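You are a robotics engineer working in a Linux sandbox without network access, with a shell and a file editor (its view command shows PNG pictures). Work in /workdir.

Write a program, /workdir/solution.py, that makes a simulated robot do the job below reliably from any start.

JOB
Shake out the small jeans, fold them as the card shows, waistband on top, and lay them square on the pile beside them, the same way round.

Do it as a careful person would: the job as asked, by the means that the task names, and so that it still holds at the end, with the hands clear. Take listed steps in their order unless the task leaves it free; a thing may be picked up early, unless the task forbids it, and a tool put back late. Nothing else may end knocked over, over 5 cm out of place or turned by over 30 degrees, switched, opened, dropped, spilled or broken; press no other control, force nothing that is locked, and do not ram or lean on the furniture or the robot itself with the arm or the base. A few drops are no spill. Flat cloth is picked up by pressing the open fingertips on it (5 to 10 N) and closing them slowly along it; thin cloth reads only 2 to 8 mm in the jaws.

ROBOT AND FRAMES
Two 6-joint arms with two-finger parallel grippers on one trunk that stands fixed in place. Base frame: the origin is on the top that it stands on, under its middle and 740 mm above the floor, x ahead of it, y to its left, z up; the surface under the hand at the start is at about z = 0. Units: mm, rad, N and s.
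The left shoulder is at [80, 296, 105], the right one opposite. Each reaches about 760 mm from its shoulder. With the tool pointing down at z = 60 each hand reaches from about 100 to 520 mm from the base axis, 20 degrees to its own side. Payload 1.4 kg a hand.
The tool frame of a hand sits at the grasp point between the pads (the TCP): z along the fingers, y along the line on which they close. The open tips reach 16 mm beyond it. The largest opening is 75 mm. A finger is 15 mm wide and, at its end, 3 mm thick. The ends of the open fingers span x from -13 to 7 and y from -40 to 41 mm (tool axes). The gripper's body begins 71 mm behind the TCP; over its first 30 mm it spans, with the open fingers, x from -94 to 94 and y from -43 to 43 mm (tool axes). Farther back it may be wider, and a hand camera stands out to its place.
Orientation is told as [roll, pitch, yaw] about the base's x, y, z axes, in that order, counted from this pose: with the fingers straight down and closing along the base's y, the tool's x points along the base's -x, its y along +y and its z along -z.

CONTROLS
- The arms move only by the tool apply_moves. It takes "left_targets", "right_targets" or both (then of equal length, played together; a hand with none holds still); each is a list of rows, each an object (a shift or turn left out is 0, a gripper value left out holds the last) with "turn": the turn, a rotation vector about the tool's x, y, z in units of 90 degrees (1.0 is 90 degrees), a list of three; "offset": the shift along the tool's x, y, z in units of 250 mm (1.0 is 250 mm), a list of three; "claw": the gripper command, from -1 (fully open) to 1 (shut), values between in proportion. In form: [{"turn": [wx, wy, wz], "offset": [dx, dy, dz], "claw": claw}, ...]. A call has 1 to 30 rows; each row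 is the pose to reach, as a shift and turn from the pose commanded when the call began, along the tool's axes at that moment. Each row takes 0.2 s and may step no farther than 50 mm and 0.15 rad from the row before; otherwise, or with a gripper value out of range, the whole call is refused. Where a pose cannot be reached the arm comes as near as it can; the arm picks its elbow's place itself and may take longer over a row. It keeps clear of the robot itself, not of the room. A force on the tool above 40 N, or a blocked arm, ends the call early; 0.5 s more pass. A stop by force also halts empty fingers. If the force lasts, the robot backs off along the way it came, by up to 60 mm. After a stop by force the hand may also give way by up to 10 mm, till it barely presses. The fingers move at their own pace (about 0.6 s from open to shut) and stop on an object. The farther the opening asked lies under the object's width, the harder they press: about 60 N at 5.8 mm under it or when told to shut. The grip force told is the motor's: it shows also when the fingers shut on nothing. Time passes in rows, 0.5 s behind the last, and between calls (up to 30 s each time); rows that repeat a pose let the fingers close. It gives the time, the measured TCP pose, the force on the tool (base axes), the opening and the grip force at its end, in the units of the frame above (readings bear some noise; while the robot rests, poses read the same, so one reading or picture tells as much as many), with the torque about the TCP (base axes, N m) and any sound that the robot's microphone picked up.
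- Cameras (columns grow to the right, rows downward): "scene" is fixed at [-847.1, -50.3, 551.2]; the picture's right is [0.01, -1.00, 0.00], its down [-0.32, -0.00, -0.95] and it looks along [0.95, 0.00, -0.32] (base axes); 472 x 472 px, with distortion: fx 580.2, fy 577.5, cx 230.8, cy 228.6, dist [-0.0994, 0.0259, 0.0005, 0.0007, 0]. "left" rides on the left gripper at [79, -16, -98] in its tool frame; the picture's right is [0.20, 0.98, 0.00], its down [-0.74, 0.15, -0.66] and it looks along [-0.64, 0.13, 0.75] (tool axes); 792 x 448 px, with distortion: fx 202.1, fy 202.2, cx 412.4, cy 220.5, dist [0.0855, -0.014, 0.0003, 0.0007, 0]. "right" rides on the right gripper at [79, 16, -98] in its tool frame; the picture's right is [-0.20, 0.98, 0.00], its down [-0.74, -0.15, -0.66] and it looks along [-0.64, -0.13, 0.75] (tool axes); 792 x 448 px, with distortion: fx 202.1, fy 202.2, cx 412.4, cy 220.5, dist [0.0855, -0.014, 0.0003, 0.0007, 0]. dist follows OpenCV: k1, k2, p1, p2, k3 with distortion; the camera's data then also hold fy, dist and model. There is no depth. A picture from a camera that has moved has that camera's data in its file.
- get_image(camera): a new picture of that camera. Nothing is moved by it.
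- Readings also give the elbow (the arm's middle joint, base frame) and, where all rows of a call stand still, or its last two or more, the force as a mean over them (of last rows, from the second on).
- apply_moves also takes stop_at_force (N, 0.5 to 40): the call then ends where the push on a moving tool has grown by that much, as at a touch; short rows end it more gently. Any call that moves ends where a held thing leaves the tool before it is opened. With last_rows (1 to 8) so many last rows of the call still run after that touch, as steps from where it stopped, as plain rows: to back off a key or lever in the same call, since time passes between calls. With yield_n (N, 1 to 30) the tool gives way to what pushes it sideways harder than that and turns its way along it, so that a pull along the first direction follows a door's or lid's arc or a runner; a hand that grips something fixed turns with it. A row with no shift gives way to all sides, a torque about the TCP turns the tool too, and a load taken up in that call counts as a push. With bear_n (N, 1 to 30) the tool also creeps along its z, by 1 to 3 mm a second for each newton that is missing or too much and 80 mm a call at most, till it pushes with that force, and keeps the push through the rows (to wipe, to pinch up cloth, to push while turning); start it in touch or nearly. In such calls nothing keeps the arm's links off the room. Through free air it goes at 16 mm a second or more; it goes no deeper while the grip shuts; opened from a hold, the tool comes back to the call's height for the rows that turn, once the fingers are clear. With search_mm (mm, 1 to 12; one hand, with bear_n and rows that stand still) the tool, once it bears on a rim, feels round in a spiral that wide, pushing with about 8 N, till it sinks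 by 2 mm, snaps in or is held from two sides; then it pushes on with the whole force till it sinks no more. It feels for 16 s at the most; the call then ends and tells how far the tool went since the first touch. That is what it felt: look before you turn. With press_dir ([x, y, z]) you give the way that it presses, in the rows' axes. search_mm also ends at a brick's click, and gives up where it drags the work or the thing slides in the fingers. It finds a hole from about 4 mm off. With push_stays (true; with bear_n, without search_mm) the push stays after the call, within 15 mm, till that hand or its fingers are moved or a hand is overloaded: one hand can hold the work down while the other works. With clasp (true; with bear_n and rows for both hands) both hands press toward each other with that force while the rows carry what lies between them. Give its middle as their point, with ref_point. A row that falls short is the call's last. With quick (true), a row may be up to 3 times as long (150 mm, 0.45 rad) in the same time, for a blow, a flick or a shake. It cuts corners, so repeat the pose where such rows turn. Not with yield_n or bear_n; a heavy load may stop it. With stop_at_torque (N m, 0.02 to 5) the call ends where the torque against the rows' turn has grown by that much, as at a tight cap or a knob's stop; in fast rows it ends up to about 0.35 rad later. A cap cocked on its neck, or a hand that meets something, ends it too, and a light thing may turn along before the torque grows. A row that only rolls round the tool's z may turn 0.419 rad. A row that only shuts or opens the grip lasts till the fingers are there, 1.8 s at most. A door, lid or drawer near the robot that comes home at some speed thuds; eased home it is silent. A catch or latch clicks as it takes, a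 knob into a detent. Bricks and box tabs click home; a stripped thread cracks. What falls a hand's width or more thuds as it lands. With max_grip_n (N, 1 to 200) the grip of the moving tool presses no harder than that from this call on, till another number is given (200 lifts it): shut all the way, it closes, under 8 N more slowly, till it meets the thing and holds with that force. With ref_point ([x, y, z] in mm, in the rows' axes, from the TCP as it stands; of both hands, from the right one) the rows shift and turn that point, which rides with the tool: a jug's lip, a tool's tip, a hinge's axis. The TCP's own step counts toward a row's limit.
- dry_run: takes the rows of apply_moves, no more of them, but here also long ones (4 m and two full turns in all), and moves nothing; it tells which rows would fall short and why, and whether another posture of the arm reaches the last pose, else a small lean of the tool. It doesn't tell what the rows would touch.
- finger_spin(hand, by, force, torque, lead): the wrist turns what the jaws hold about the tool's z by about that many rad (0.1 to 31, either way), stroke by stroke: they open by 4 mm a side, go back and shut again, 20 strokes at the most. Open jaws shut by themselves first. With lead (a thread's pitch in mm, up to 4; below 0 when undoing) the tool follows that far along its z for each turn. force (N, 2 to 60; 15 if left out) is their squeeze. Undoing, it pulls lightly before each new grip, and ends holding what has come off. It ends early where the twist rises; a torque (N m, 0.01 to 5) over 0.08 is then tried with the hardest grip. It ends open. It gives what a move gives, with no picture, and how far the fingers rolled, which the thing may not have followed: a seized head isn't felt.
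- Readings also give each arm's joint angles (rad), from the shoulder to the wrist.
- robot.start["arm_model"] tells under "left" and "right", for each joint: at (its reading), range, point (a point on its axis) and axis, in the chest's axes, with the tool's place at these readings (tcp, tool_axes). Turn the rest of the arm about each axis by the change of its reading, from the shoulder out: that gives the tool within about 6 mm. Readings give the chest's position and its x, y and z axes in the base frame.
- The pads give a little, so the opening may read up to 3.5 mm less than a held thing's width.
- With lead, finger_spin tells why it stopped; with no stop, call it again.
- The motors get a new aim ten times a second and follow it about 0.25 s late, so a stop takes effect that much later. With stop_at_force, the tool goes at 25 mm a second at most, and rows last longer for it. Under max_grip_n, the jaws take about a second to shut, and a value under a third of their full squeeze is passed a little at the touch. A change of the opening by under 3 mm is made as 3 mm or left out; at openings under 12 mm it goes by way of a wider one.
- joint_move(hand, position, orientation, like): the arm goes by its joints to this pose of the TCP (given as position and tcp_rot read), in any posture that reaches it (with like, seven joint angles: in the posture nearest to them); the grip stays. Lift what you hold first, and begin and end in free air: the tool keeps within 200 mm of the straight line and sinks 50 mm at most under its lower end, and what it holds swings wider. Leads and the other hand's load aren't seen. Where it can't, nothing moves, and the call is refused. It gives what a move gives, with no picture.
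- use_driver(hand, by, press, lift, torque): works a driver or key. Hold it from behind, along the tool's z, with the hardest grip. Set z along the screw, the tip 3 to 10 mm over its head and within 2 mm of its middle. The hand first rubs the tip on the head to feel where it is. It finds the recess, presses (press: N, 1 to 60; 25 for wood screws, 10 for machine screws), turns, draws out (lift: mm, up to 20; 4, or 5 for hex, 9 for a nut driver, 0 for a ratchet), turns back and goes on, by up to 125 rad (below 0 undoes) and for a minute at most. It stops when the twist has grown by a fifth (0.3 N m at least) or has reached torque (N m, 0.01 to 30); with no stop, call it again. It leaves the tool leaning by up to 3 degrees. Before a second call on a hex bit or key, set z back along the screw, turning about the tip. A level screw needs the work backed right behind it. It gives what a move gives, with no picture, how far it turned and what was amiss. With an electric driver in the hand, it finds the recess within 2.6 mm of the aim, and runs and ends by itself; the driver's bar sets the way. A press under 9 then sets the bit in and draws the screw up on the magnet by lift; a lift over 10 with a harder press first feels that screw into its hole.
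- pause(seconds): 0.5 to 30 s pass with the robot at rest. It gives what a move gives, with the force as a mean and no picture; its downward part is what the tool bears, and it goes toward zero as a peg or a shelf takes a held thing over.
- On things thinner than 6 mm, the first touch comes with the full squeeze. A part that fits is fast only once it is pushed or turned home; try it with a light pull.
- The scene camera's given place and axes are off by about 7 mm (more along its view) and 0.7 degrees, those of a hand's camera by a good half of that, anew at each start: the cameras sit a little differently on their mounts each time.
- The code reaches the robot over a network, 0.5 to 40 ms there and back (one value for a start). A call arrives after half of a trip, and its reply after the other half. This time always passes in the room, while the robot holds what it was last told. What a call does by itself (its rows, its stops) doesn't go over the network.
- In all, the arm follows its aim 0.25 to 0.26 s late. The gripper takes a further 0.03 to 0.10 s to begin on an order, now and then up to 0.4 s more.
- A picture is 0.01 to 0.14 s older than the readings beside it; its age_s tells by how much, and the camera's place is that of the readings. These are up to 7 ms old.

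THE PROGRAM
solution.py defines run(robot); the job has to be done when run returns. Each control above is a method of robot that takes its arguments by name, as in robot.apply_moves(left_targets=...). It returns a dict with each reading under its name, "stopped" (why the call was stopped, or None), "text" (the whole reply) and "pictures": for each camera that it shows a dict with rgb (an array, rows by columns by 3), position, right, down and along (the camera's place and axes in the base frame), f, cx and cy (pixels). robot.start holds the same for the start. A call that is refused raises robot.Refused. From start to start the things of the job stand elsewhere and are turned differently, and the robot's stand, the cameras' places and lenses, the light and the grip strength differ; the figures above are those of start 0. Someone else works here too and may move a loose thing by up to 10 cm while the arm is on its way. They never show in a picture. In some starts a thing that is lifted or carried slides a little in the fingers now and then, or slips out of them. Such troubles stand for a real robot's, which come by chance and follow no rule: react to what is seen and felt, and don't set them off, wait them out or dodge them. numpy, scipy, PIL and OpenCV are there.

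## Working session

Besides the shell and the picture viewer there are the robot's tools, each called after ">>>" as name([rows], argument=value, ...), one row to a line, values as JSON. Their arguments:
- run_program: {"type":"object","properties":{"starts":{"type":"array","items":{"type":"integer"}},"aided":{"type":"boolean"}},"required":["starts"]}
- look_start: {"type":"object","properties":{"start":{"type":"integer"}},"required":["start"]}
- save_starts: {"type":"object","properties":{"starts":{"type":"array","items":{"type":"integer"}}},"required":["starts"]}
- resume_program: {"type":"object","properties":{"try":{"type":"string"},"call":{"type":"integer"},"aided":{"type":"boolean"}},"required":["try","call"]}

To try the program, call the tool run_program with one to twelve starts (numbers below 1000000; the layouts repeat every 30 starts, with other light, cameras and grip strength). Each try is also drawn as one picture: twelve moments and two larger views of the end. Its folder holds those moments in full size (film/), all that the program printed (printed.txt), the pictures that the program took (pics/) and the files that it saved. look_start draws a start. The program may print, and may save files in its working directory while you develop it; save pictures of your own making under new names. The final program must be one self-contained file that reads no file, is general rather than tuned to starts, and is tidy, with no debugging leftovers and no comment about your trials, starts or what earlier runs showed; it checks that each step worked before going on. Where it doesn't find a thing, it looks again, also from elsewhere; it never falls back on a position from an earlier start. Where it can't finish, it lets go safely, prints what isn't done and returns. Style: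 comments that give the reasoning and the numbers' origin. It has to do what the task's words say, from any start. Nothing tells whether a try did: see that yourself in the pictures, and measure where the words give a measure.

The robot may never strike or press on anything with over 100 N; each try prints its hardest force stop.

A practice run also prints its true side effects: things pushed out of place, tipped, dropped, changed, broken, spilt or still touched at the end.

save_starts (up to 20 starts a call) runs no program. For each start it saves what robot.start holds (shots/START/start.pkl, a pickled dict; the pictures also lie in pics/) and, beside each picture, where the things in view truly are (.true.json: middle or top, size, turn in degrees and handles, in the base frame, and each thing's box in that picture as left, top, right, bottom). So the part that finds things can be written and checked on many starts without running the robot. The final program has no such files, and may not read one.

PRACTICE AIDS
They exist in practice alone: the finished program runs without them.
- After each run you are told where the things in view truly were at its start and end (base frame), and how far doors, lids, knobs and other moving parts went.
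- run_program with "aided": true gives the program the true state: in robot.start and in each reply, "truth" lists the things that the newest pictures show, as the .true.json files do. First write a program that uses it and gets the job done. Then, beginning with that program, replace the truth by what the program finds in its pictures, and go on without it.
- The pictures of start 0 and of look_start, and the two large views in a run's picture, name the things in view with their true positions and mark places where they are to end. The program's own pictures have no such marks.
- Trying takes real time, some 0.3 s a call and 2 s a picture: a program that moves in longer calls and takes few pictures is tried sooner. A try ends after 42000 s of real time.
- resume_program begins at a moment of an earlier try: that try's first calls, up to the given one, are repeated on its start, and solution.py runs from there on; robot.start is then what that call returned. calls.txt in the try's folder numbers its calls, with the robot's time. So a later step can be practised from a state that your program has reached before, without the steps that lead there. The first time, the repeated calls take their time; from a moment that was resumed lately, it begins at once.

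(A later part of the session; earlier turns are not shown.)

```bash
cd /workdir/dev; cat base.py plan.py arm.py
```

```text
import numpy as np
import cv2
from scipy import ndimage
from scipy.linalg import block_diag
from scipy.optimize import least_squares, minimize
from scipy.spatial.transform import Rotation

# ------------------------------------------------------------------ the arms
# Lengths are read off robot.start["arm_model"] (mm). Joint angles are counted
# here from the posture "upper arm upright, tool straight down", with the same
# signs for both arms: turn, shoulder, elbow, wrist pitch, wrist side, roll.
SIDES = ("left", "right")
OTHER = {"left": "right", "right": "left"}
BASE = {"left": np.array([60.0, 300.0, 0.0]), "right": np.array([60.0, -300.0, 0.0])}
SHOULDER_OUT, SHOULDER_UP, UPPER_ARM, WRIST_DROP = 20.0, 105.0, 264.0, 74.0
FOREARM = np.array([245.0, 0.0, 60.0])
WRIST_TO_TCP = np.array([44.0, 0.0, 166.3])
# The joints' ranges, less 0.06 rad, and less what would stretch the elbow or bring two wrist axes into line.
Q_LOW = np.array([-2.5, -1.47, -1.0, -3.04, -1.3, -2.0])
Q_HIGH = np.array([2.5, 2.0, 1.42, -0.09, 1.3, 2.0])
TOOL_DOWN = np.diag([-1.0, 1.0, -1.0])
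UP = np.array([0.0, 0.0, 1.0])
TIP = 16.0          # the fingertips lie this far beyond the TCP
FULL_OPEN = 75.0
# What the motors' readings miss: an angle for each joint and a shift of the whole arm. calibrate() fills these in.
BIAS = {side: np.zeros(6) for side in SIDES}
SHIFT = {side: np.zeros(3) for side in SIDES}


def turn_about(axis, angle):
    """Rotation matrices about a base axis (0, 1, 2) for an array of angles."""
    angle = np.asarray(angle, float)
    i, j = (axis + 1) % 3, (axis + 2) % 3
    R = np.zeros(angle.shape + (3, 3))
    R[..., axis, axis] = 1.0
    R[..., i, i] = R[..., j, j] = np.cos(angle)
    R[..., j, i] = np.sin(angle)
    R[..., i, j] = -R[..., j, i]
    return R


def rpy(roll, pitch, yaw):
    return turn_about(2, yaw) @ turn_about(1, pitch) @ turn_about(0, roll) @ TOOL_DOWN


def rotvec(R):
    return Rotation.from_matrix(R).as_rotvec()


def rotmat(v):
    return Rotation.from_rotvec(v).as_matrix()


def unit(v):
    v = np.asarray(v, float)
    return v / (np.linalg.norm(v, axis=-1, keepdims=True) + 1e-12)


def heading(angle):
    return np.array([np.cos(angle), np.sin(angle)])


def bearing(v):
    return float(np.arctan2(v[1], v[0]))


def left_of(v):
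    return np.array([-v[1], v[0]])


def wrap(angle):
    return (angle + np.pi) % (2 * np.pi) - np.pi


def at_height(xy, z):
    return np.array([xy[0], xy[1], z], float)


def joints_of(side, read):
    s = 1.0 if side == "right" else -1.0
    return np.array([s * read[0], read[1], read[3] - np.pi / 2, read[4] - np.pi / 2,
                     s * (read[5] - np.pi / 2), s * read[6]])


def chain(side, q):
    """Shoulder, elbow, knuckle and wrist points, the wrist link's axes, and the tool's pose."""
    q = np.asarray(q, float) + BIAS[side]
    Ra = turn_about(2, q[..., 0])
    shoulder = BASE[side] + SHIFT[side] + Ra @ np.array([SHOULDER_OUT, 0, SHOULDER_UP])
    elbow = shoulder + Ra @ turn_about(1, q[..., 1]) @ (UPPER_ARM * UP)
    knuckle = elbow + Ra @ turn_about(1, q[..., 1] + q[..., 2]) @ FOREARM
    Rw = Ra @ turn_about(1, q[..., 1] + q[..., 2] + q[..., 3])
    wrist = knuckle - Rw @ (WRIST_DROP * UP)
    R = Rw @ turn_about(0, -q[..., 4]) @ turn_about(2, -q[..., 5]) @ TOOL_DOWN
    return shoulder, elbow, knuckle, wrist, Rw, wrist + R @ WRIST_TO_TCP, R


def fk(side, q):
    return chain(side, q)[5:]


def as_read(side, q):
    """The tool's pose as the robot itself reckons it."""
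    p, R = fk(side, q - BIAS[side])
    return p - SHIFT[side], R


def tip_of(side, q):
    p, R = fk(side, q)
    return p + TIP * R[..., 2]


def reach(side, tip, wrist):
    """Joint angles that put the fingertips at a place, given the hand's pitch and its two other wrist angles."""
    wrist = wrist + wrist_angles(BIAS[side])
    Rw = turn_about(1, wrist[..., 0])
    R = Rw @ turn_about(0, -wrist[..., 1]) @ turn_about(2, -wrist[..., 2]) @ TOOL_DOWN
    hand = R @ (WRIST_TO_TCP + TIP * UP) - Rw @ (WRIST_DROP * UP)
    t = np.asarray(tip, float) - BASE[side] - SHIFT[side]
    ahead = np.sqrt(np.maximum(t[..., 0] ** 2 + t[..., 1] ** 2 - hand[..., 1] ** 2, 1.0))
    turn = np.arctan2(t[..., 1], t[..., 0]) - np.arctan2(hand[..., 1], ahead)
    r, z = ahead - hand[..., 0] - SHOULDER_OUT, t[..., 2] - hand[..., 2] - SHOULDER_UP
    fore, d = np.linalg.norm(FOREARM), np.hypot(r, z)
    shoulder = np.arctan2(r, z) - np.arccos(np.clip((UPPER_ARM ** 2 + d ** 2 - fore ** 2) / (2 * UPPER_ARM * d), -1, 1))
    elbow = (np.pi / 2 + np.arctan2(FOREARM[2], FOREARM[0])
             - np.arccos(np.clip((UPPER_ARM ** 2 + fore ** 2 - d ** 2) / (2 * UPPER_ARM * fore), -1, 1)))
    return np.stack([turn, shoulder, elbow, wrist[..., 0] - shoulder - elbow, wrist[..., 1], wrist[..., 2]], -1) - BIAS[side]


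def wrist_angles(q):
    return np.stack([q[..., 1] + q[..., 2] + q[..., 3], q[..., 4], q[..., 5]], -1)


def facing(closing, tilt=0.0):
    """The tool's turn when it closes along this bearing, with the fingers tilted from straight down towards it."""
    return rpy(tilt, 0.0, np.asarray(closing) - np.pi / 2)


def camera_pose(side, p, R):
    """Place and axes (rows: right, down, along) of a hand's camera, from the mounts' nominal figures."""
    s = 1.0 if side == "right" else -1.0
    axes = np.array([[-0.202 * s, 0.979, 0.0], [-0.738, -0.152 * s, -0.657], [-0.644, -0.133 * s, 0.754]])
    return p + R @ np.array([79.0, 16.0 * s, -98.0]), axes @ np.swapaxes(R, -1, -2)


def arm_balls(side, q, opening=FULL_OPEN):
    """The arm as balls (centres, radii): 0-3 fingers, 4-12 the rest of the hand, then wrist and links."""
    shoulder, elbow, knuckle, wrist, Rw, p, R = chain(side, q)
    h, s = opening / 2, 1.0 if side == "right" else -1.0
    hand = np.array([[-3, h + 2, 10, 6], [-3, -h - 2, 10, 6], [-10, h + 7, -25, 15], [-10, -h - 7, -25, 15],
                     [-18, h + 11, -62, 20], [-18, -h - 11, -62, 20], [-68, h + 11, -66, 17], [-68, -h - 11, -66, 17],
                     [-44, 30, -88, 34], [-44, -30, -88, 34], [-44, 0, -130, 33],
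                     [88, 16 * s, -104, 22], [30, 10 * s, -115, 14]], float)
    balls = [p[..., None, :] + hand[:, :3] @ np.swapaxes(R, -1, -2)]
    links = [wrist, wrist + Rw @ np.array([52.0, 0, 0]), knuckle]
    q = np.asarray(q, float)
    heel = elbow + turn_about(2, q[..., 0]) @ turn_about(1, q[..., 1] + q[..., 2]) @ (FOREARM * UP)
    links += [knuckle + (heel - knuckle) * k for k in (0.25, 0.5, 0.75, 1.0)]
    links += [elbow + (shoulder - elbow) * k for k in (0.0, 0.25, 0.5, 0.75, 1.0)]
    links.append(BASE[side] + 40 * UP + 0 * shoulder)
    radii = np.r_[hand[:, 3], 36, 40, 42, 32, 32, 34, 42, 48, 38, 33, 33, 44, 40]
    return np.concatenate(balls + [np.stack(links, -2)], -2), radii


def pointing(towards, rise=0.0, roll=0.0):
    """The tool's turn when it points level along a bearing, or rises from there; unrolled, its x and camera are below."""
    return rpy(0.0, -np.pi / 2 - rise, towards) @ turn_about(2, roll)


# ------------------------------------------------------------------ keeping clear
MAST_FOOT = 52.0                                # radius of the foot of the robot's mast, at the origin
MAST_AXIS = unit([-0.36, 0.0, 1.0])             # the mast leans back
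BASE_BOX = np.array([45.0, 110.0, 85.0])        # half extents of the space that the robot keeps free round an arm's base
TO_WALL, WALL = heading(np.pi / 4), 480.0
CARD_HALF, CARD_DEPTH, CARD_TOP, CARD_LEAN = 210.0, 193.0, 265.0, np.radians(22.5)

ARM_MARGIN = np.r_[np.zeros(16), np.full(10, 35.0)]     # the robot keeps its forearms this much farther from the other arm


class Room:
    """What the arms must keep off: table, mast, card (with the wall behind it) and pile."""

    def __init__(self):
        self.card = None        # middle of the card's front foot, and the direction along it
        self.pile = None        # middle, direction towards the waistbands, half length, half width, top

    def card_gap(self, p):
        foot, along = self.card
        a, n, z = (p[..., :2] - foot) @ along, (p[..., :2] - foot) @ left_of(along), p[..., 2]
        c, s = np.cos(CARD_LEAN), np.sin(CARD_LEAN)
        face = np.maximum(np.maximum(z * s - n * c, z * s + (n - CARD_DEPTH - 30) * c), z - CARD_TOP)
        return np.hypot(np.maximum(face, 0), np.maximum(abs(a) - CARD_HALF, 0))

    def pile_gap(self, p):
        middle, along, length, width, top = self.pile
        d = p[..., :2] - middle
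        out = np.stack([abs(d @ along) - length, abs(d @ left_of(along)) - width, p[..., 2] - top], -1)
        return np.linalg.norm(np.maximum(out, 0), axis=-1)

    def clearance(self, side, q, opening=FULL_OPEN, other=None, floor=0.0, touching=True):
        """Least gap (mm) round the arm. With touching, the fingers may meet the table and the pile."""
        balls, radii = arm_balls(side, q, opening)
        free = slice(4 if touching else 0, 16)
        gaps = [(balls[..., free, 2] - radii[free] - floor).min(-1)]
        if self.card is not None:
            gaps.append((self.card_gap(balls) - radii).min(-1) - 8.0)   # its place is known less well
        gaps.append((WALL - balls[..., :2] @ TO_WALL - radii).min(-1))
        if self.pile is not None:
            gaps.append((self.pile_gap(balls[..., free, :]) - radii[free]).min(-1))
        up = np.maximum(balls @ MAST_AXIS - 40.0, 0)
        girth = np.where(balls[..., 2] < 90 + radii, MAST_FOOT, 28.0)
        gaps.append((np.linalg.norm(balls - up[..., None] * MAST_AXIS - 40 * UP, axis=-1) - girth - radii).min(-1))
        own = np.linalg.norm(balls[..., :13, None, :] - balls[..., None, 20:, :], axis=-1)
        gaps.append((own - radii[:13, None] - radii[20:]).min((-1, -2)))
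        own = np.linalg.norm(np.maximum(abs(balls[..., :13, :] - BASE[side]) - BASE_BOX, 0), axis=-1)
        gaps.append((own - radii[:13]).min(-1))
        own = np.linalg.norm(balls[..., 11:12, :] - balls[..., 16:19, :], axis=-1)
        gaps.append((own - radii[11] - radii[16:19]).min(-1))
        # With the wrist near the axis of the arm's base, a small step of the tool would swing the whole arm.
        out = np.stack([np.cos(q[..., 0]), np.sin(q[..., 0])], -1)
        gaps.append(((balls[..., 13, :2] - BASE[side][:2]) * out).sum(-1) - 75.0)
        if other is not None:
            far = np.linalg.norm(balls[..., :20, None, :] - other[0][..., None, :, :], axis=-1)
            gaps.append((far - (radii + ARM_MARGIN)[:20, None] - other[1]).min((-1, -2)) - 8.0)
        return np.min(gaps, 0)


WRIST_GRID = np.stack(np.meshgrid(np.arange(-2.6, 0.9, 0.22), np.linspace(-1.25, 1.25, 11), np.linspace(-1.95, 1.95, 17),
                                  indexing="ij"), -1)
HALF_TURN = np.diag([-1.0, -1.0, 1.0])      # the jaws grip the same when rolled by half a turn


def steer(room, side, tips, turns, weights=1.0, slack=3.0, start=None, others=None, opening=12.0, grip=np.eye(3)):
    """Joint angles that take the fingertips along a path, and how badly they do it.

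    The wrist often can't give the turns that are wanted, so weights say how much
    each of the tool's three axes matters at each point, and slack how many mm
    the fingertips may stray. Dynamic programming over a grid of wrist angles
    finds the best way roughly; least squares then make it smooth and exact.
    """
    tips, n = np.asarray(tips, float), len(tips)
    turns, weights = np.broadcast_to(turns, (n, 3, 3)), np.broadcast_to(weights, (n, 3))
    slack = np.broadcast_to(slack, n)

    def misfit(q, i, most=np.inf):
        p, R = fk(side, q)
        other = None if others is None else (np.broadcast_to(others[0], (n,) + others[0].shape[-2:])[i], others[1])
        gap = room.clearance(side, q, opening, other)
        askew = (R @ grip - turns[i]) * np.sqrt(np.minimum(weights[i], most))[..., None, :]
        return np.concatenate([(p + TIP * R[..., 2] - tips[i]) / slack[i][..., None], askew.reshape(q.shape[:-1] + (9,)),
                               np.stack([np.maximum(25 - gap, 0) / 30, np.maximum(7 - gap, 0) / 1.5], -1)], -1)

    total = 0.0 if start is None else 4 * ((WRIST_GRID - wrist_angles(start)) ** 2).sum(-1)
    back = []
    for i in range(n):
        steps = []
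        for axis in range(3 if i else 0):
            moves = np.stack([ndimage.shift(total, np.eye(3)[axis] * d, order=0, cval=1e9) + 0.2 * d * d
                              for d in (-2, -1, 0, 1, 2)])
            steps.append(moves.argmin(0) - 2)
            total = moves.min(0)
        back.append(steps)
        q = reach(side, tips[i], WRIST_GRID)
        beyond = np.maximum(np.maximum(Q_LOW - q, q - Q_HIGH), 0).sum(-1)
        near = beyond < 0.4
        cost = 400.0 + 400 * beyond
        cost[near] = np.minimum((misfit(q[near], i, 12.0)[:, 3:] ** 2).sum(-1), 300) + 100 * beyond[near]
        total = total + cost
    cell = list(np.unravel_index(total.argmin(), total.shape))
    wrist = []
    for steps in back[::-1]:
        wrist.append(WRIST_GRID[tuple(cell)])
        for axis in range(len(steps) - 1, -1, -1):
            cell[axis] -= steps[axis][tuple(cell)]
    rough = np.clip(reach(side, tips, np.array(wrist[::-1])), Q_LOW + 1e-3, Q_HIGH - 1e-3)

    every = np.arange(n)
    links = 1.5 * np.kron(np.eye(n) - np.eye(n, k=-1), np.eye(6))[6 * (start is None):]
    anchor = np.zeros(len(links))
    if start is not None:
        anchor[:6] = 1.5 * start

    def jacobian(x):
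        r = misfit(x.reshape(n, 6) + 1e-4 * np.eye(7, 6)[:, None], every)
        return np.vstack([block_diag(*np.moveaxis((r[:6] - r[6]) / 1e-4, 0, -1)), links])

    fit = least_squares(lambda x: np.r_[misfit(x.reshape(n, 6), every).ravel(), links @ x - anchor], rough.ravel(),
                        jacobian, bounds=(np.tile(Q_LOW, n), np.tile(Q_HIGH, n)), max_nfev=25, ftol=3e-3)
    return fit.x.reshape(n, 6), 2 * fit.cost


def polyline(corners, step=35.0):
    """Points about a step apart along straight pieces."""
    corners = np.asarray(corners, float)
    points = [corners[:1]]
    for a, b in zip(corners, corners[1:]):
        n = max(1, int(round(np.linalg.norm((b - a)[:3]) / step)))
        points.append(a + (b - a) * np.arange(1, n + 1)[:, None] / n)
    return np.concatenate(points)


def free_way(room, side, start, goal, other, floor):
    """Joint angles of via points that join two postures in free air, or None."""
    def gap(q):
        return room.clearance(side, q, FULL_OPEN, other, floor, touching=False)

    def free(a, b):
        # 14 mm all round; where an end of the way has less, the arm must draw away from there.
        k = np.linspace(0, 1, 20)[:, None]
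        q = a[..., None, :] * (1 - k) + b[..., None, :] * k
        need = np.min([gap(end) - 0.5 + 25 * abs(q - end).max(-1) for end in (start, goal)], 0)
        return (gap(q) > np.minimum(need, 14.0)).all(-1)

    if free(start, goal):
        return [goal]
    rng = np.random.default_rng(0)
    for spread in (0.25, 0.4, 0.6, 0.9):
        via = start + (goal - start) * rng.random((200, 1)) + rng.normal(0, spread, (200, 6))
        via = np.clip(via, Q_LOW, Q_HIGH)
        via = via[free(start, via)]
        via = via[free(via, goal)]
        if len(via):
            length = abs(via - start).max(1) + abs(via - goal).max(1) + 0.2 * abs(via - (start + goal) / 2).sum(1)
            return [via[length.argmin()], goal]
    return None


# ------------------------------------------------------------------ moving
# The joints' stiffness in N mm per rad, to work out how far beyond the table
# an aim must lie for a given push.
STIFFNESS = np.array([80e3, 80e3, 80e3, 10e3, 10e3, 10e3])
ROW_MM, ROW_RAD = 49.0, 0.147       # just under the longest row allowed


class Trouble(Exception):
    """A step went wrong in a way that calls for a new look at the jeans."""


def row_sizes(side, q, mm=ROW_MM, rad=ROW_RAD):
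    """How many rows each step of a joint path is worth."""
    p, R = as_read(side, q)
    return np.maximum(np.linalg.norm(np.diff(p, axis=0), axis=1) / mm,
                      np.linalg.norm(rotvec(np.swapaxes(R[:-1], 1, 2) @ R[1:]), axis=1) / rad)


def paced(paths, mm=45.0):
    """Joint paths (side: postures, equally many) cut anew into even rows; each path's first posture is left out."""
    n = len(next(iter(paths.values())))
    where = np.linspace(0, n - 1, 20 * (n - 1) + 1)
    fine = {s: np.stack([np.interp(where, np.arange(n), c) for c in np.transpose(q)], -1) for s, q in paths.items()}
    length = np.r_[0, np.max([row_sizes(s, q, mm, 0.138) for s, q in fine.items()], 0).cumsum()]
    marks = np.linspace(0, length[-1], max(int(np.ceil(length[-1])), 1) + 1)[1:]
    return {s: list(np.stack([np.interp(marks, length, c) for c in q.T], -1)) for s, q in fine.items()}


class Rig:
    """The two arms. They are commanded by joint angles, so that every row is within reach."""

    def __init__(self, robot):
        self.robot, self.room = robot, Room()
        self.last = robot.start
        self.aim = {s: self.joints(s) for s in SIDES}
        self.sent = {s: self.pose(s) for s in SIDES}        # the pose that the next rows count from
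        self.opening = {s: FULL_OPEN for s in SIDES}
        self.mount = {s: np.zeros(6) for s in SIDES}        # how each camera sits off its told place: mm, rad

    def pose(self, side):
        return np.array(self.last[side + "_position"], float), rpy(*self.last[side + "_tcp_rot"])

    def tip(self, side):
        return tip_of(side, self.joints(side))

    def joints(self, side):
        return joints_of(side, self.last[side + "_joint angles"])

    def balls(self, side):
        balls, radii = arm_balls(side, self.joints(side), self.width(side))
        return balls, radii + ARM_MARGIN

    def width(self, side):
        return float(self.last[side + "_gripper_width"])

    def force(self, side):
        return np.array(self.last[side + "_force"], float)

    def play(self, paths, quick=False, **options):
        """Run paths (side: list of postures, or of (posture, opening)) together; steps too long are split."""
        rows = {s: [np.r_[self.aim[s], self.opening[s]]] for s in paths}
        for i in range(max(len(path) for path in paths.values())):
            ends = {}
            for s, path in paths.items():
                goal = path[min(i, len(path) - 1)]
                goal = np.r_[goal] if isinstance(goal, tuple) else np.r_[goal, rows[s][-1][6]]
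                ends[s] = np.r_[rows[s][-1][:6], goal[6]], goal
            size = max(row_sizes(s, np.linspace(a[:6], b[:6], 9)).max() * 8 for s, (a, b) in ends.items())
            for s, (a, b) in ends.items():
                rows[s] += list(np.linspace(a, b, max(int(np.ceil(size / (3 if quick else 1))), 1) + 1)[1:])
        if quick:
            options["quick"] = True
        for i in range(1, len(rows[s]), 30):
            for s in paths:
                p0, R0 = self.sent[s]
                options[s + "_targets"] = [
                    {"offset": (R0.T @ (p - p0) / 250.0).tolist(), "turn": (rotvec(R0.T @ R) / (np.pi / 2)).tolist(),
                     "claw": float(np.clip(1 - 2 * row[6] / FULL_OPEN, -1, 1))}
                    for row in rows[s][i:i + 30] for p, R in [as_read(s, row[:6])]]
            self.last = self.robot.apply_moves(**options)
            note(self, "move")
            fault = self.last["stopped"] or ("out of reach" in self.last["text"] and "a pose was out of reach")
            for s in paths:
                row = rows[s][i:i + 30][-1]
                self.aim[s], self.opening[s] = self.joints(s) if fault else row[:6], row[6]
                self.sent[s] = self.pose(s) if fault else as_read(s, row[:6])
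            if fault:
                raise Trouble(fault)

    def follow(self, paths, mm=45.0):
        self.play(paced({s: np.vstack([self.aim[s], q]) for s, q in paths.items()}, mm))

    def way_to(self, side, goal, floor=85.0, opening=FULL_OPEN):
        """Rows of a free way to a posture, with the fingers over floor (the heap is 75 mm high)."""
        via = free_way(self.room, side, self.aim[side], np.asarray(goal, float), self.balls(OTHER[side]), floor)
        if via is None:
            raise Trouble("no free way for the %s arm" % side)
        return [(q, opening) for q in paced({side: np.vstack([self.aim[side]] + via)})[side]]

    def go(self, side, goal, **how):
        self.play({side: self.way_to(side, goal, **how)})

    def steer(self, side, tips, turns, *how, free=False, lean=0.0, **more):
        """A joint path from the present aim or, with free, from anywhere and with the jaws either way round."""
        more.setdefault("others", self.balls(OTHER[side]))
        if not free:
            return steer(self.room, side, tips, turns, *how, start=self.aim[side], **more)
        return min((steer(self.room, side, tips, turns, *how, grip=flip @ turn_about(1, lean), **more) for flip in (np.eye(3), HALF_TURN)),
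                   key=lambda way: way[1])

    def picture(self, camera):
        reply = self.robot.get_image(camera=camera)
        note(self, "picture", reply)
        pic = dict(reply["pictures"][camera], camera=camera)
        if camera not in SIDES:
            return pic
        q = self.joints(camera)
        return moved(dict(pic, joints=q), camera_error(camera, q, 0.0, 0.0, self.mount[camera]))


def pressed(side, q, force):
    """The aim at which a hand that rests in this posture pushes with this force (base axes)."""
    jacobian = (tip_of(side, q + 1e-4 * np.eye(6)) - tip_of(side, q)) / 1e-4
    return np.clip(q + jacobian @ force / STIFFNESS, Q_LOW - 0.04, Q_HIGH + 0.04)
```

```bash
cd /workdir/dev; cat vis.py see.py view.py cal.py
```

```text
# ---------------------------------------------------------------- camera geometry
def axes_of(pic):
    return np.array([pic["right"], pic["down"], pic["along"]], float)


def project(pic, points):
    c = (np.asarray(points, float) - pic["position"]) @ axes_of(pic).T
    depth = c[..., 2]
    x, y = c[..., 0] / np.maximum(depth, 1e-6), c[..., 1] / np.maximum(depth, 1e-6)
    k1, k2, p1, p2, k3 = pic["dist"]
    r2 = x * x + y * y
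    g = 1 + r2 * (k1 + r2 * (k2 + r2 * k3))
    u = pic["f"] * (x * g + 2 * p1 * x * y + p2 * (r2 + 2 * x * x)) + pic["cx"]
    v = pic["fy"] * (y * g + p1 * (r2 + 2 * y * y) + 2 * p2 * x * y) + pic["cy"]
    bad = (depth < 1) | (r2 > 4.4)
    return np.stack([np.where(bad, -1e4, u), np.where(bad, -1e4, v)], -1)


def rays(pic, pixels):
    K = np.array([[pic["f"], 0, pic["cx"]], [0, pic["fy"], pic["cy"]], [0, 0, 1]])
    n = cv2.undistortPointsIter(np.asarray(pixels, float).reshape(-1, 1, 2), K, np.array(pic["dist"], float),
                                None, None, (cv2.TERM_CRITERIA_COUNT, 20, 0)).reshape(-1, 2)
    return np.c_[n, np.ones(len(n))] @ axes_of(pic)


def on_plane(pic, pixels, z):
    d = rays(pic, pixels)
    return pic["position"] + d * ((z - pic["position"][2]) / d[:, 2])[:, None]

# What the hand hides of the right camera's picture with the jaws nearly shut (pixels).
HAND_OUTLINE = np.array([(390, 196), (430, 180), (508, 280), (526, 330), (562, 328), (562, 448), (284, 448), (284, 360),
                         (330, 328), (334, 293)])


def unhidden(side, shape):
    """Where a hand's picture shows the room."""
    free = np.ones(shape[:2], np.uint8)
    cv2.fillPoly(free, [HAND_OUTLINE * [-1, 1] + [825, 0] if side == "left" else HAND_OUTLINE], 0)
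    free[[0, 1, -2, -1]] = free[:, [0, 1, -2, -1]] = 0
    return free


class Chart:
    """The work area seen from above, at 2 mm a cell: rows run along x, columns along y."""
    CELL, LOW, HIGH = 2.0, np.array([-60.0, -760.0]), np.array([760.0, 420.0])
    POINTS = np.stack(np.meshgrid(np.arange(LOW[0], HIGH[0], CELL), np.arange(LOW[1], HIGH[1], CELL), indexing="ij"), -1)

    def __init__(self, pic, z=6.0):
        rgb = cv2.GaussianBlur(pic["rgb"].astype(np.float32), (0, 0), 0.6)
        free = unhidden(pic["camera"], rgb.shape)
        uv = project(pic, np.dstack([self.POINTS, np.full(self.POINTS.shape[:2], z)])).astype(np.float32)
        self.rgb = cv2.remap(rgb, uv, None, cv2.INTER_LINEAR)
        self.seen = cv2.remap(free, uv, None, cv2.INTER_NEAREST) > 0
        self.seen &= np.linalg.norm(self.POINTS - pic["position"][:2], axis=-1) < 2.0 * pic["position"][2]
        blue = np.log((self.rgb[..., 2] + 8) / (self.rgb[..., 0] + 8))
        light = self.rgb.sum(-1)
        self.blue = blue - np.median(blue[self.seen & (light > np.percentile(light[self.seen], 70))])
        self.denim = self.seen & (ndimage.gaussian_filter(self.blue, 0.7) > 0.14)

    def at(self, layer, points):
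        cells = (np.asarray(points) - self.LOW) / self.CELL
        return ndimage.map_coordinates(layer.astype(np.float32), np.moveaxis(cells, -1, 0), order=1)



def find_corner(chart, near, along, hand, within=45.0, turn=0.45, spread=np.radians(102)):
    """A corner of denim on the table: its place, the bearing of the edge that runs from it, and how well it fits.

    The second edge lies spread further round, to the left where hand is 1 and to the right where it is -1.
    """
    sign = np.where(chart.seen, np.clip((chart.blue - 0.11) / 0.07, -1, 1), 0.0)
    first, second = np.arange(4, 70, 5.0)[:, None], np.arange(4, 45, 5.0)[:, None]
    rim = np.r_[first * [1, 0], second * heading(spread)]
    inward = np.r_[first * 0 + [0, 1], second * 0 - left_of(heading(spread))]
    probes = np.concatenate([rim + d * inward for d in (-7, -2, 2, 7)] + [[[-6, -6], [-10, -3], [-3, -10]]]) * [1, hand]
    want = np.r_[np.repeat([-1, -1, 1, 1], len(rim)), -3, -3, -3]
    corner, angle = np.asarray(near, float), along
    for step, far, swing in ((4.0, within, turn), (0.7, 5.0, 0.1)):
        grid = np.arange(-far, far + 0.1, step)
        places = corner + np.stack(np.meshgrid(grid, grid), -1).reshape(-1, 2)
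        angles = angle + np.arange(-swing, swing + 0.01, step / 50)
        fit = np.array([chart.at(sign, places[:, None] + probes @ turn_about(2, a)[:2, :2].T) @ want for a in angles])
        i, j = np.unravel_index(fit.argmax(), fit.shape)
        corner, angle = places[j], angles[i]
    return corner, angle, fit.max() / abs(want).sum()

def viewpoint(rig, side, points, opening=14.0, avoid=(), floor=110.0):
    """A posture from which the hand's camera sees all these points, from as near and as steeply as it can."""
    lens, points, other = rig.robot.start["pictures"][side], np.asarray(points, float), rig.balls(OTHER[side])
    free = ndimage.distance_transform_edt(np.pad(unhidden(side, lens["rgb"].shape), 1))

    def merit(q):
        place, axes = camera_pose(side, *fk(side, q))
        sight = points - place[:, None]
        far = np.linalg.norm(sight, axis=-1)
        uv = project(dict(lens, position=0, right=[1, 0, 0], down=[0, 1, 0], along=[0, 0, 1]), sight @ np.swapaxes(axes, 1, 2))
        margin = ndimage.map_coordinates(free, [uv[..., 1], uv[..., 0]], order=0)
        balls, radii = arm_balls(side, q)
        balls = balls[:, None, 16:] - place[:, None, None]
        along = np.clip((balls * sight[:, :, None]).sum(-1) / far[..., None] ** 2, 0, 1)
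        hidden = (np.linalg.norm(balls - along[..., None] * sight[:, :, None], axis=-1) < radii[16:]).any(-1)
        sharp = (-sight[..., 2] / far) ** 2 * 400 / np.maximum(far, 220)
        value = (np.clip(margin / 20, 0, 1) * ~hidden * (3 + sharp)).mean(-1) - 0.1 * abs(q - rig.aim[side]).max(-1)
        for taken in avoid:
            value -= np.maximum(1 - np.linalg.norm(place - taken, axis=-1) / 120, 0)
        return np.where(rig.room.clearance(side, q, opening, other, floor, False) > 22, value, -9)

    rng = np.random.default_rng(0)
    q = rng.uniform([-1.0, -1.2, -1.0, -1.6, -1.2, -1.95], [1.0, 0.8, 1.0, -0.12, 1.2, 1.95], (2500, 6))
    q[:, 0] += bearing(points.mean(0) - BASE[side])
    for spread in (0.3, 0.2, 0.1, 0.0):
        best = q[np.argsort(-merit(q))[:12]]
        q = np.vstack([best, np.clip(np.repeat(best, 50, 0) + rng.normal(0, spread, (600, 6)), Q_LOW + 0.03, Q_HIGH - 0.03)])
    log(' view', best[0].round(2), merit(best[:1]).round(2), camera_pose(side, *fk(side, best[0]))[0].round())
    return best[0]


# ------------------------------------------------------------------ calibration
# The hand lies degrees from where it is read, which is centimetres in a picture
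# from 40 cm. The table's mottling must look the same from every posture; that
# gives the joints' hidden angles, and with them the true camera and fingertips.
def moved(pic, error):
    """The picture with its camera shifted (mm) and turned (rad), both in base axes."""
    right, down, along = axes_of(pic) @ rotmat(error[3:]).T
    return dict(pic, position=pic["position"] + error[:3], right=right, down=down, along=along)


def camera_error(side, q, bias, shift, mount):
    """How a hand's camera lies off its told pose, with a further bias and shift on top of those known."""
    p0, R0 = as_read(side, q)
    p1, R1 = fk(side, q + bias)
    off = camera_pose(side, p1 + shift + R1 @ mount[:3], R1)[0] - camera_pose(side, p0, R0)[0]
    return np.r_[off, rotvec(R1 @ rotmat(mount[3:]) @ R0.T)]


def grain(chart):
    """The mottling of the bare table, and where it shows."""
    light = np.log(chart.rgb.sum(-1) + 20)
    bare = (chart.seen & (ndimage.gaussian_filter(light, 1) > np.percentile(light[chart.seen], 75) - 0.42)
            & (abs(ndimage.gaussian_filter(chart.blue, 1.5)) < 0.07))
    bare = cv2.erode(bare.astype(np.float32), np.ones((9, 9)))
    fine, broad = (cv2.GaussianBlur(light * bare, (0, 0), s) / (cv2.GaussianBlur(bare, (0, 0), s) + 1e-4) for s in (1.2, 4))
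    spots = (fine - broad) * bare
    return np.clip(spots / (np.sqrt((spots ** 2).sum() / (bare.sum() + 1)) + 1e-6), -3, 3).astype(np.float32), bare


def same_spots(a, b, search, half=20):
    """Pairs of places where two charts show the same patch of table."""
    pairs, wide = [], half + search
    for i in range(wide, a[0].shape[0] - wide, half):
        for j in range(wide, a[0].shape[1] - wide, half):
            patch = np.s_[i - half:i + half + 1, j - half:j + half + 1]
            if min(a[1][patch].mean(), b[1][patch].mean()) < 0.5:
                continue
            fit = cv2.matchTemplate(b[0][i - wide:i + wide + 1, j - wide:j + wide + 1], a[0][patch], cv2.TM_CCORR_NORMED)
            r, c = np.unravel_index(fit.argmax(), fit.shape)
            if fit[r, c] > 0.35 and 0 < r < 2 * search and 0 < c < 2 * search:
                peak = [(v[0] - v[2]) / (2 * (v[0] + v[2]) - 4 * v[1] - 1e-9) for v in (fit[r - 1:r + 2, c], fit[r, c - 1:c + 2])]
                pairs.append([Chart.POINTS[i, j], Chart.POINTS[i, j] + Chart.CELL * (np.array([r, c]) - search + peak)])
    return np.reshape(pairs, (-1, 2, 2))


def calibrate(rig, side, pics, known=()):
    """Find an arm's bias from pictures taken before any was known; returns them corrected, or None.

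    The first picture is the one from the start. Corrected pictures of the other hand tie the two arms together.
    """
    home = pics[0]["joints"]
    level = 4.0 if known else 1e-3
    spread = np.r_[1e-4, 0.008, 0.008, 0.05, 0.05, 0.05, level, level, 4.0, [2.0] * 3, [0.005] * 3]     # as the robot's data tell

    def model(x):
        # The fingertips are read nearly right where the arm starts, which ties the chart to the base.
        x = x * spread
        return x[:6], fk(side, home)[0] - fk(side, home + x[:6])[0] + x[6:9], x[9:]

    def corrected(x):
        return [moved(p, camera_error(side, p["joints"], *model(x))) for p in pics] + list(known)

    def gaps(x):
        now = corrected(x)
        return np.concatenate([hit(now[i], a) - hit(now[j], b) for i, j, a, b in links])

    def hit(pic, sight):
        d = sight @ axes_of(pic)
        return (pic["position"] - d * pic["position"][2] / d[:, 2:])[:, :2]

    def misfit(x, scale):
        g = gaps(x) / scale
        size = np.linalg.norm(g, axis=1, keepdims=True) + 1e-9
        return np.r_[0.5 * (g / size * np.sqrt(np.log1p(size ** 2))).ravel(), x]

    x = np.zeros(len(spread))
    for search, scales in ((32, (12.0, 4.0)), (10, (2.5,)), (5, (1.5,))):
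        now = corrected(x)
        grains = [grain(Chart(p, 0.0)) for p in now]
        links = []
        for i in range(len(now)):
            for j in range(min(i, len(pics))):
                pairs = same_spots(grains[i], grains[j], search)
                sights = [(np.c_[pairs[:, k], np.zeros(len(pairs))] - p["position"]) @ axes_of(p).T for k, p in enumerate((now[i], now[j]))]
                links.append((i, j, *sights))
        if sum(len(link[2]) for link in links) < 25:
            return None
        for scale in scales:
            x = least_squares(misfit, x, args=(scale,), max_nfev=30).x
    size = np.linalg.norm(gaps(x), axis=1)
    log('calibration', side, len(size), np.median(size).round(2), np.degrees(model(x)[0]).round(1), model(x)[1].round(1), (x * spread)[6:9].round(1), (model(x)[2] * ([1] * 3 + [57.3] * 3)).round(1))
    if np.median(size) > 4.0:
        return None
    now = corrected(x)
    BIAS[side], SHIFT[side], rig.mount[side] = model(x)
    return now[:len(pics)]
```

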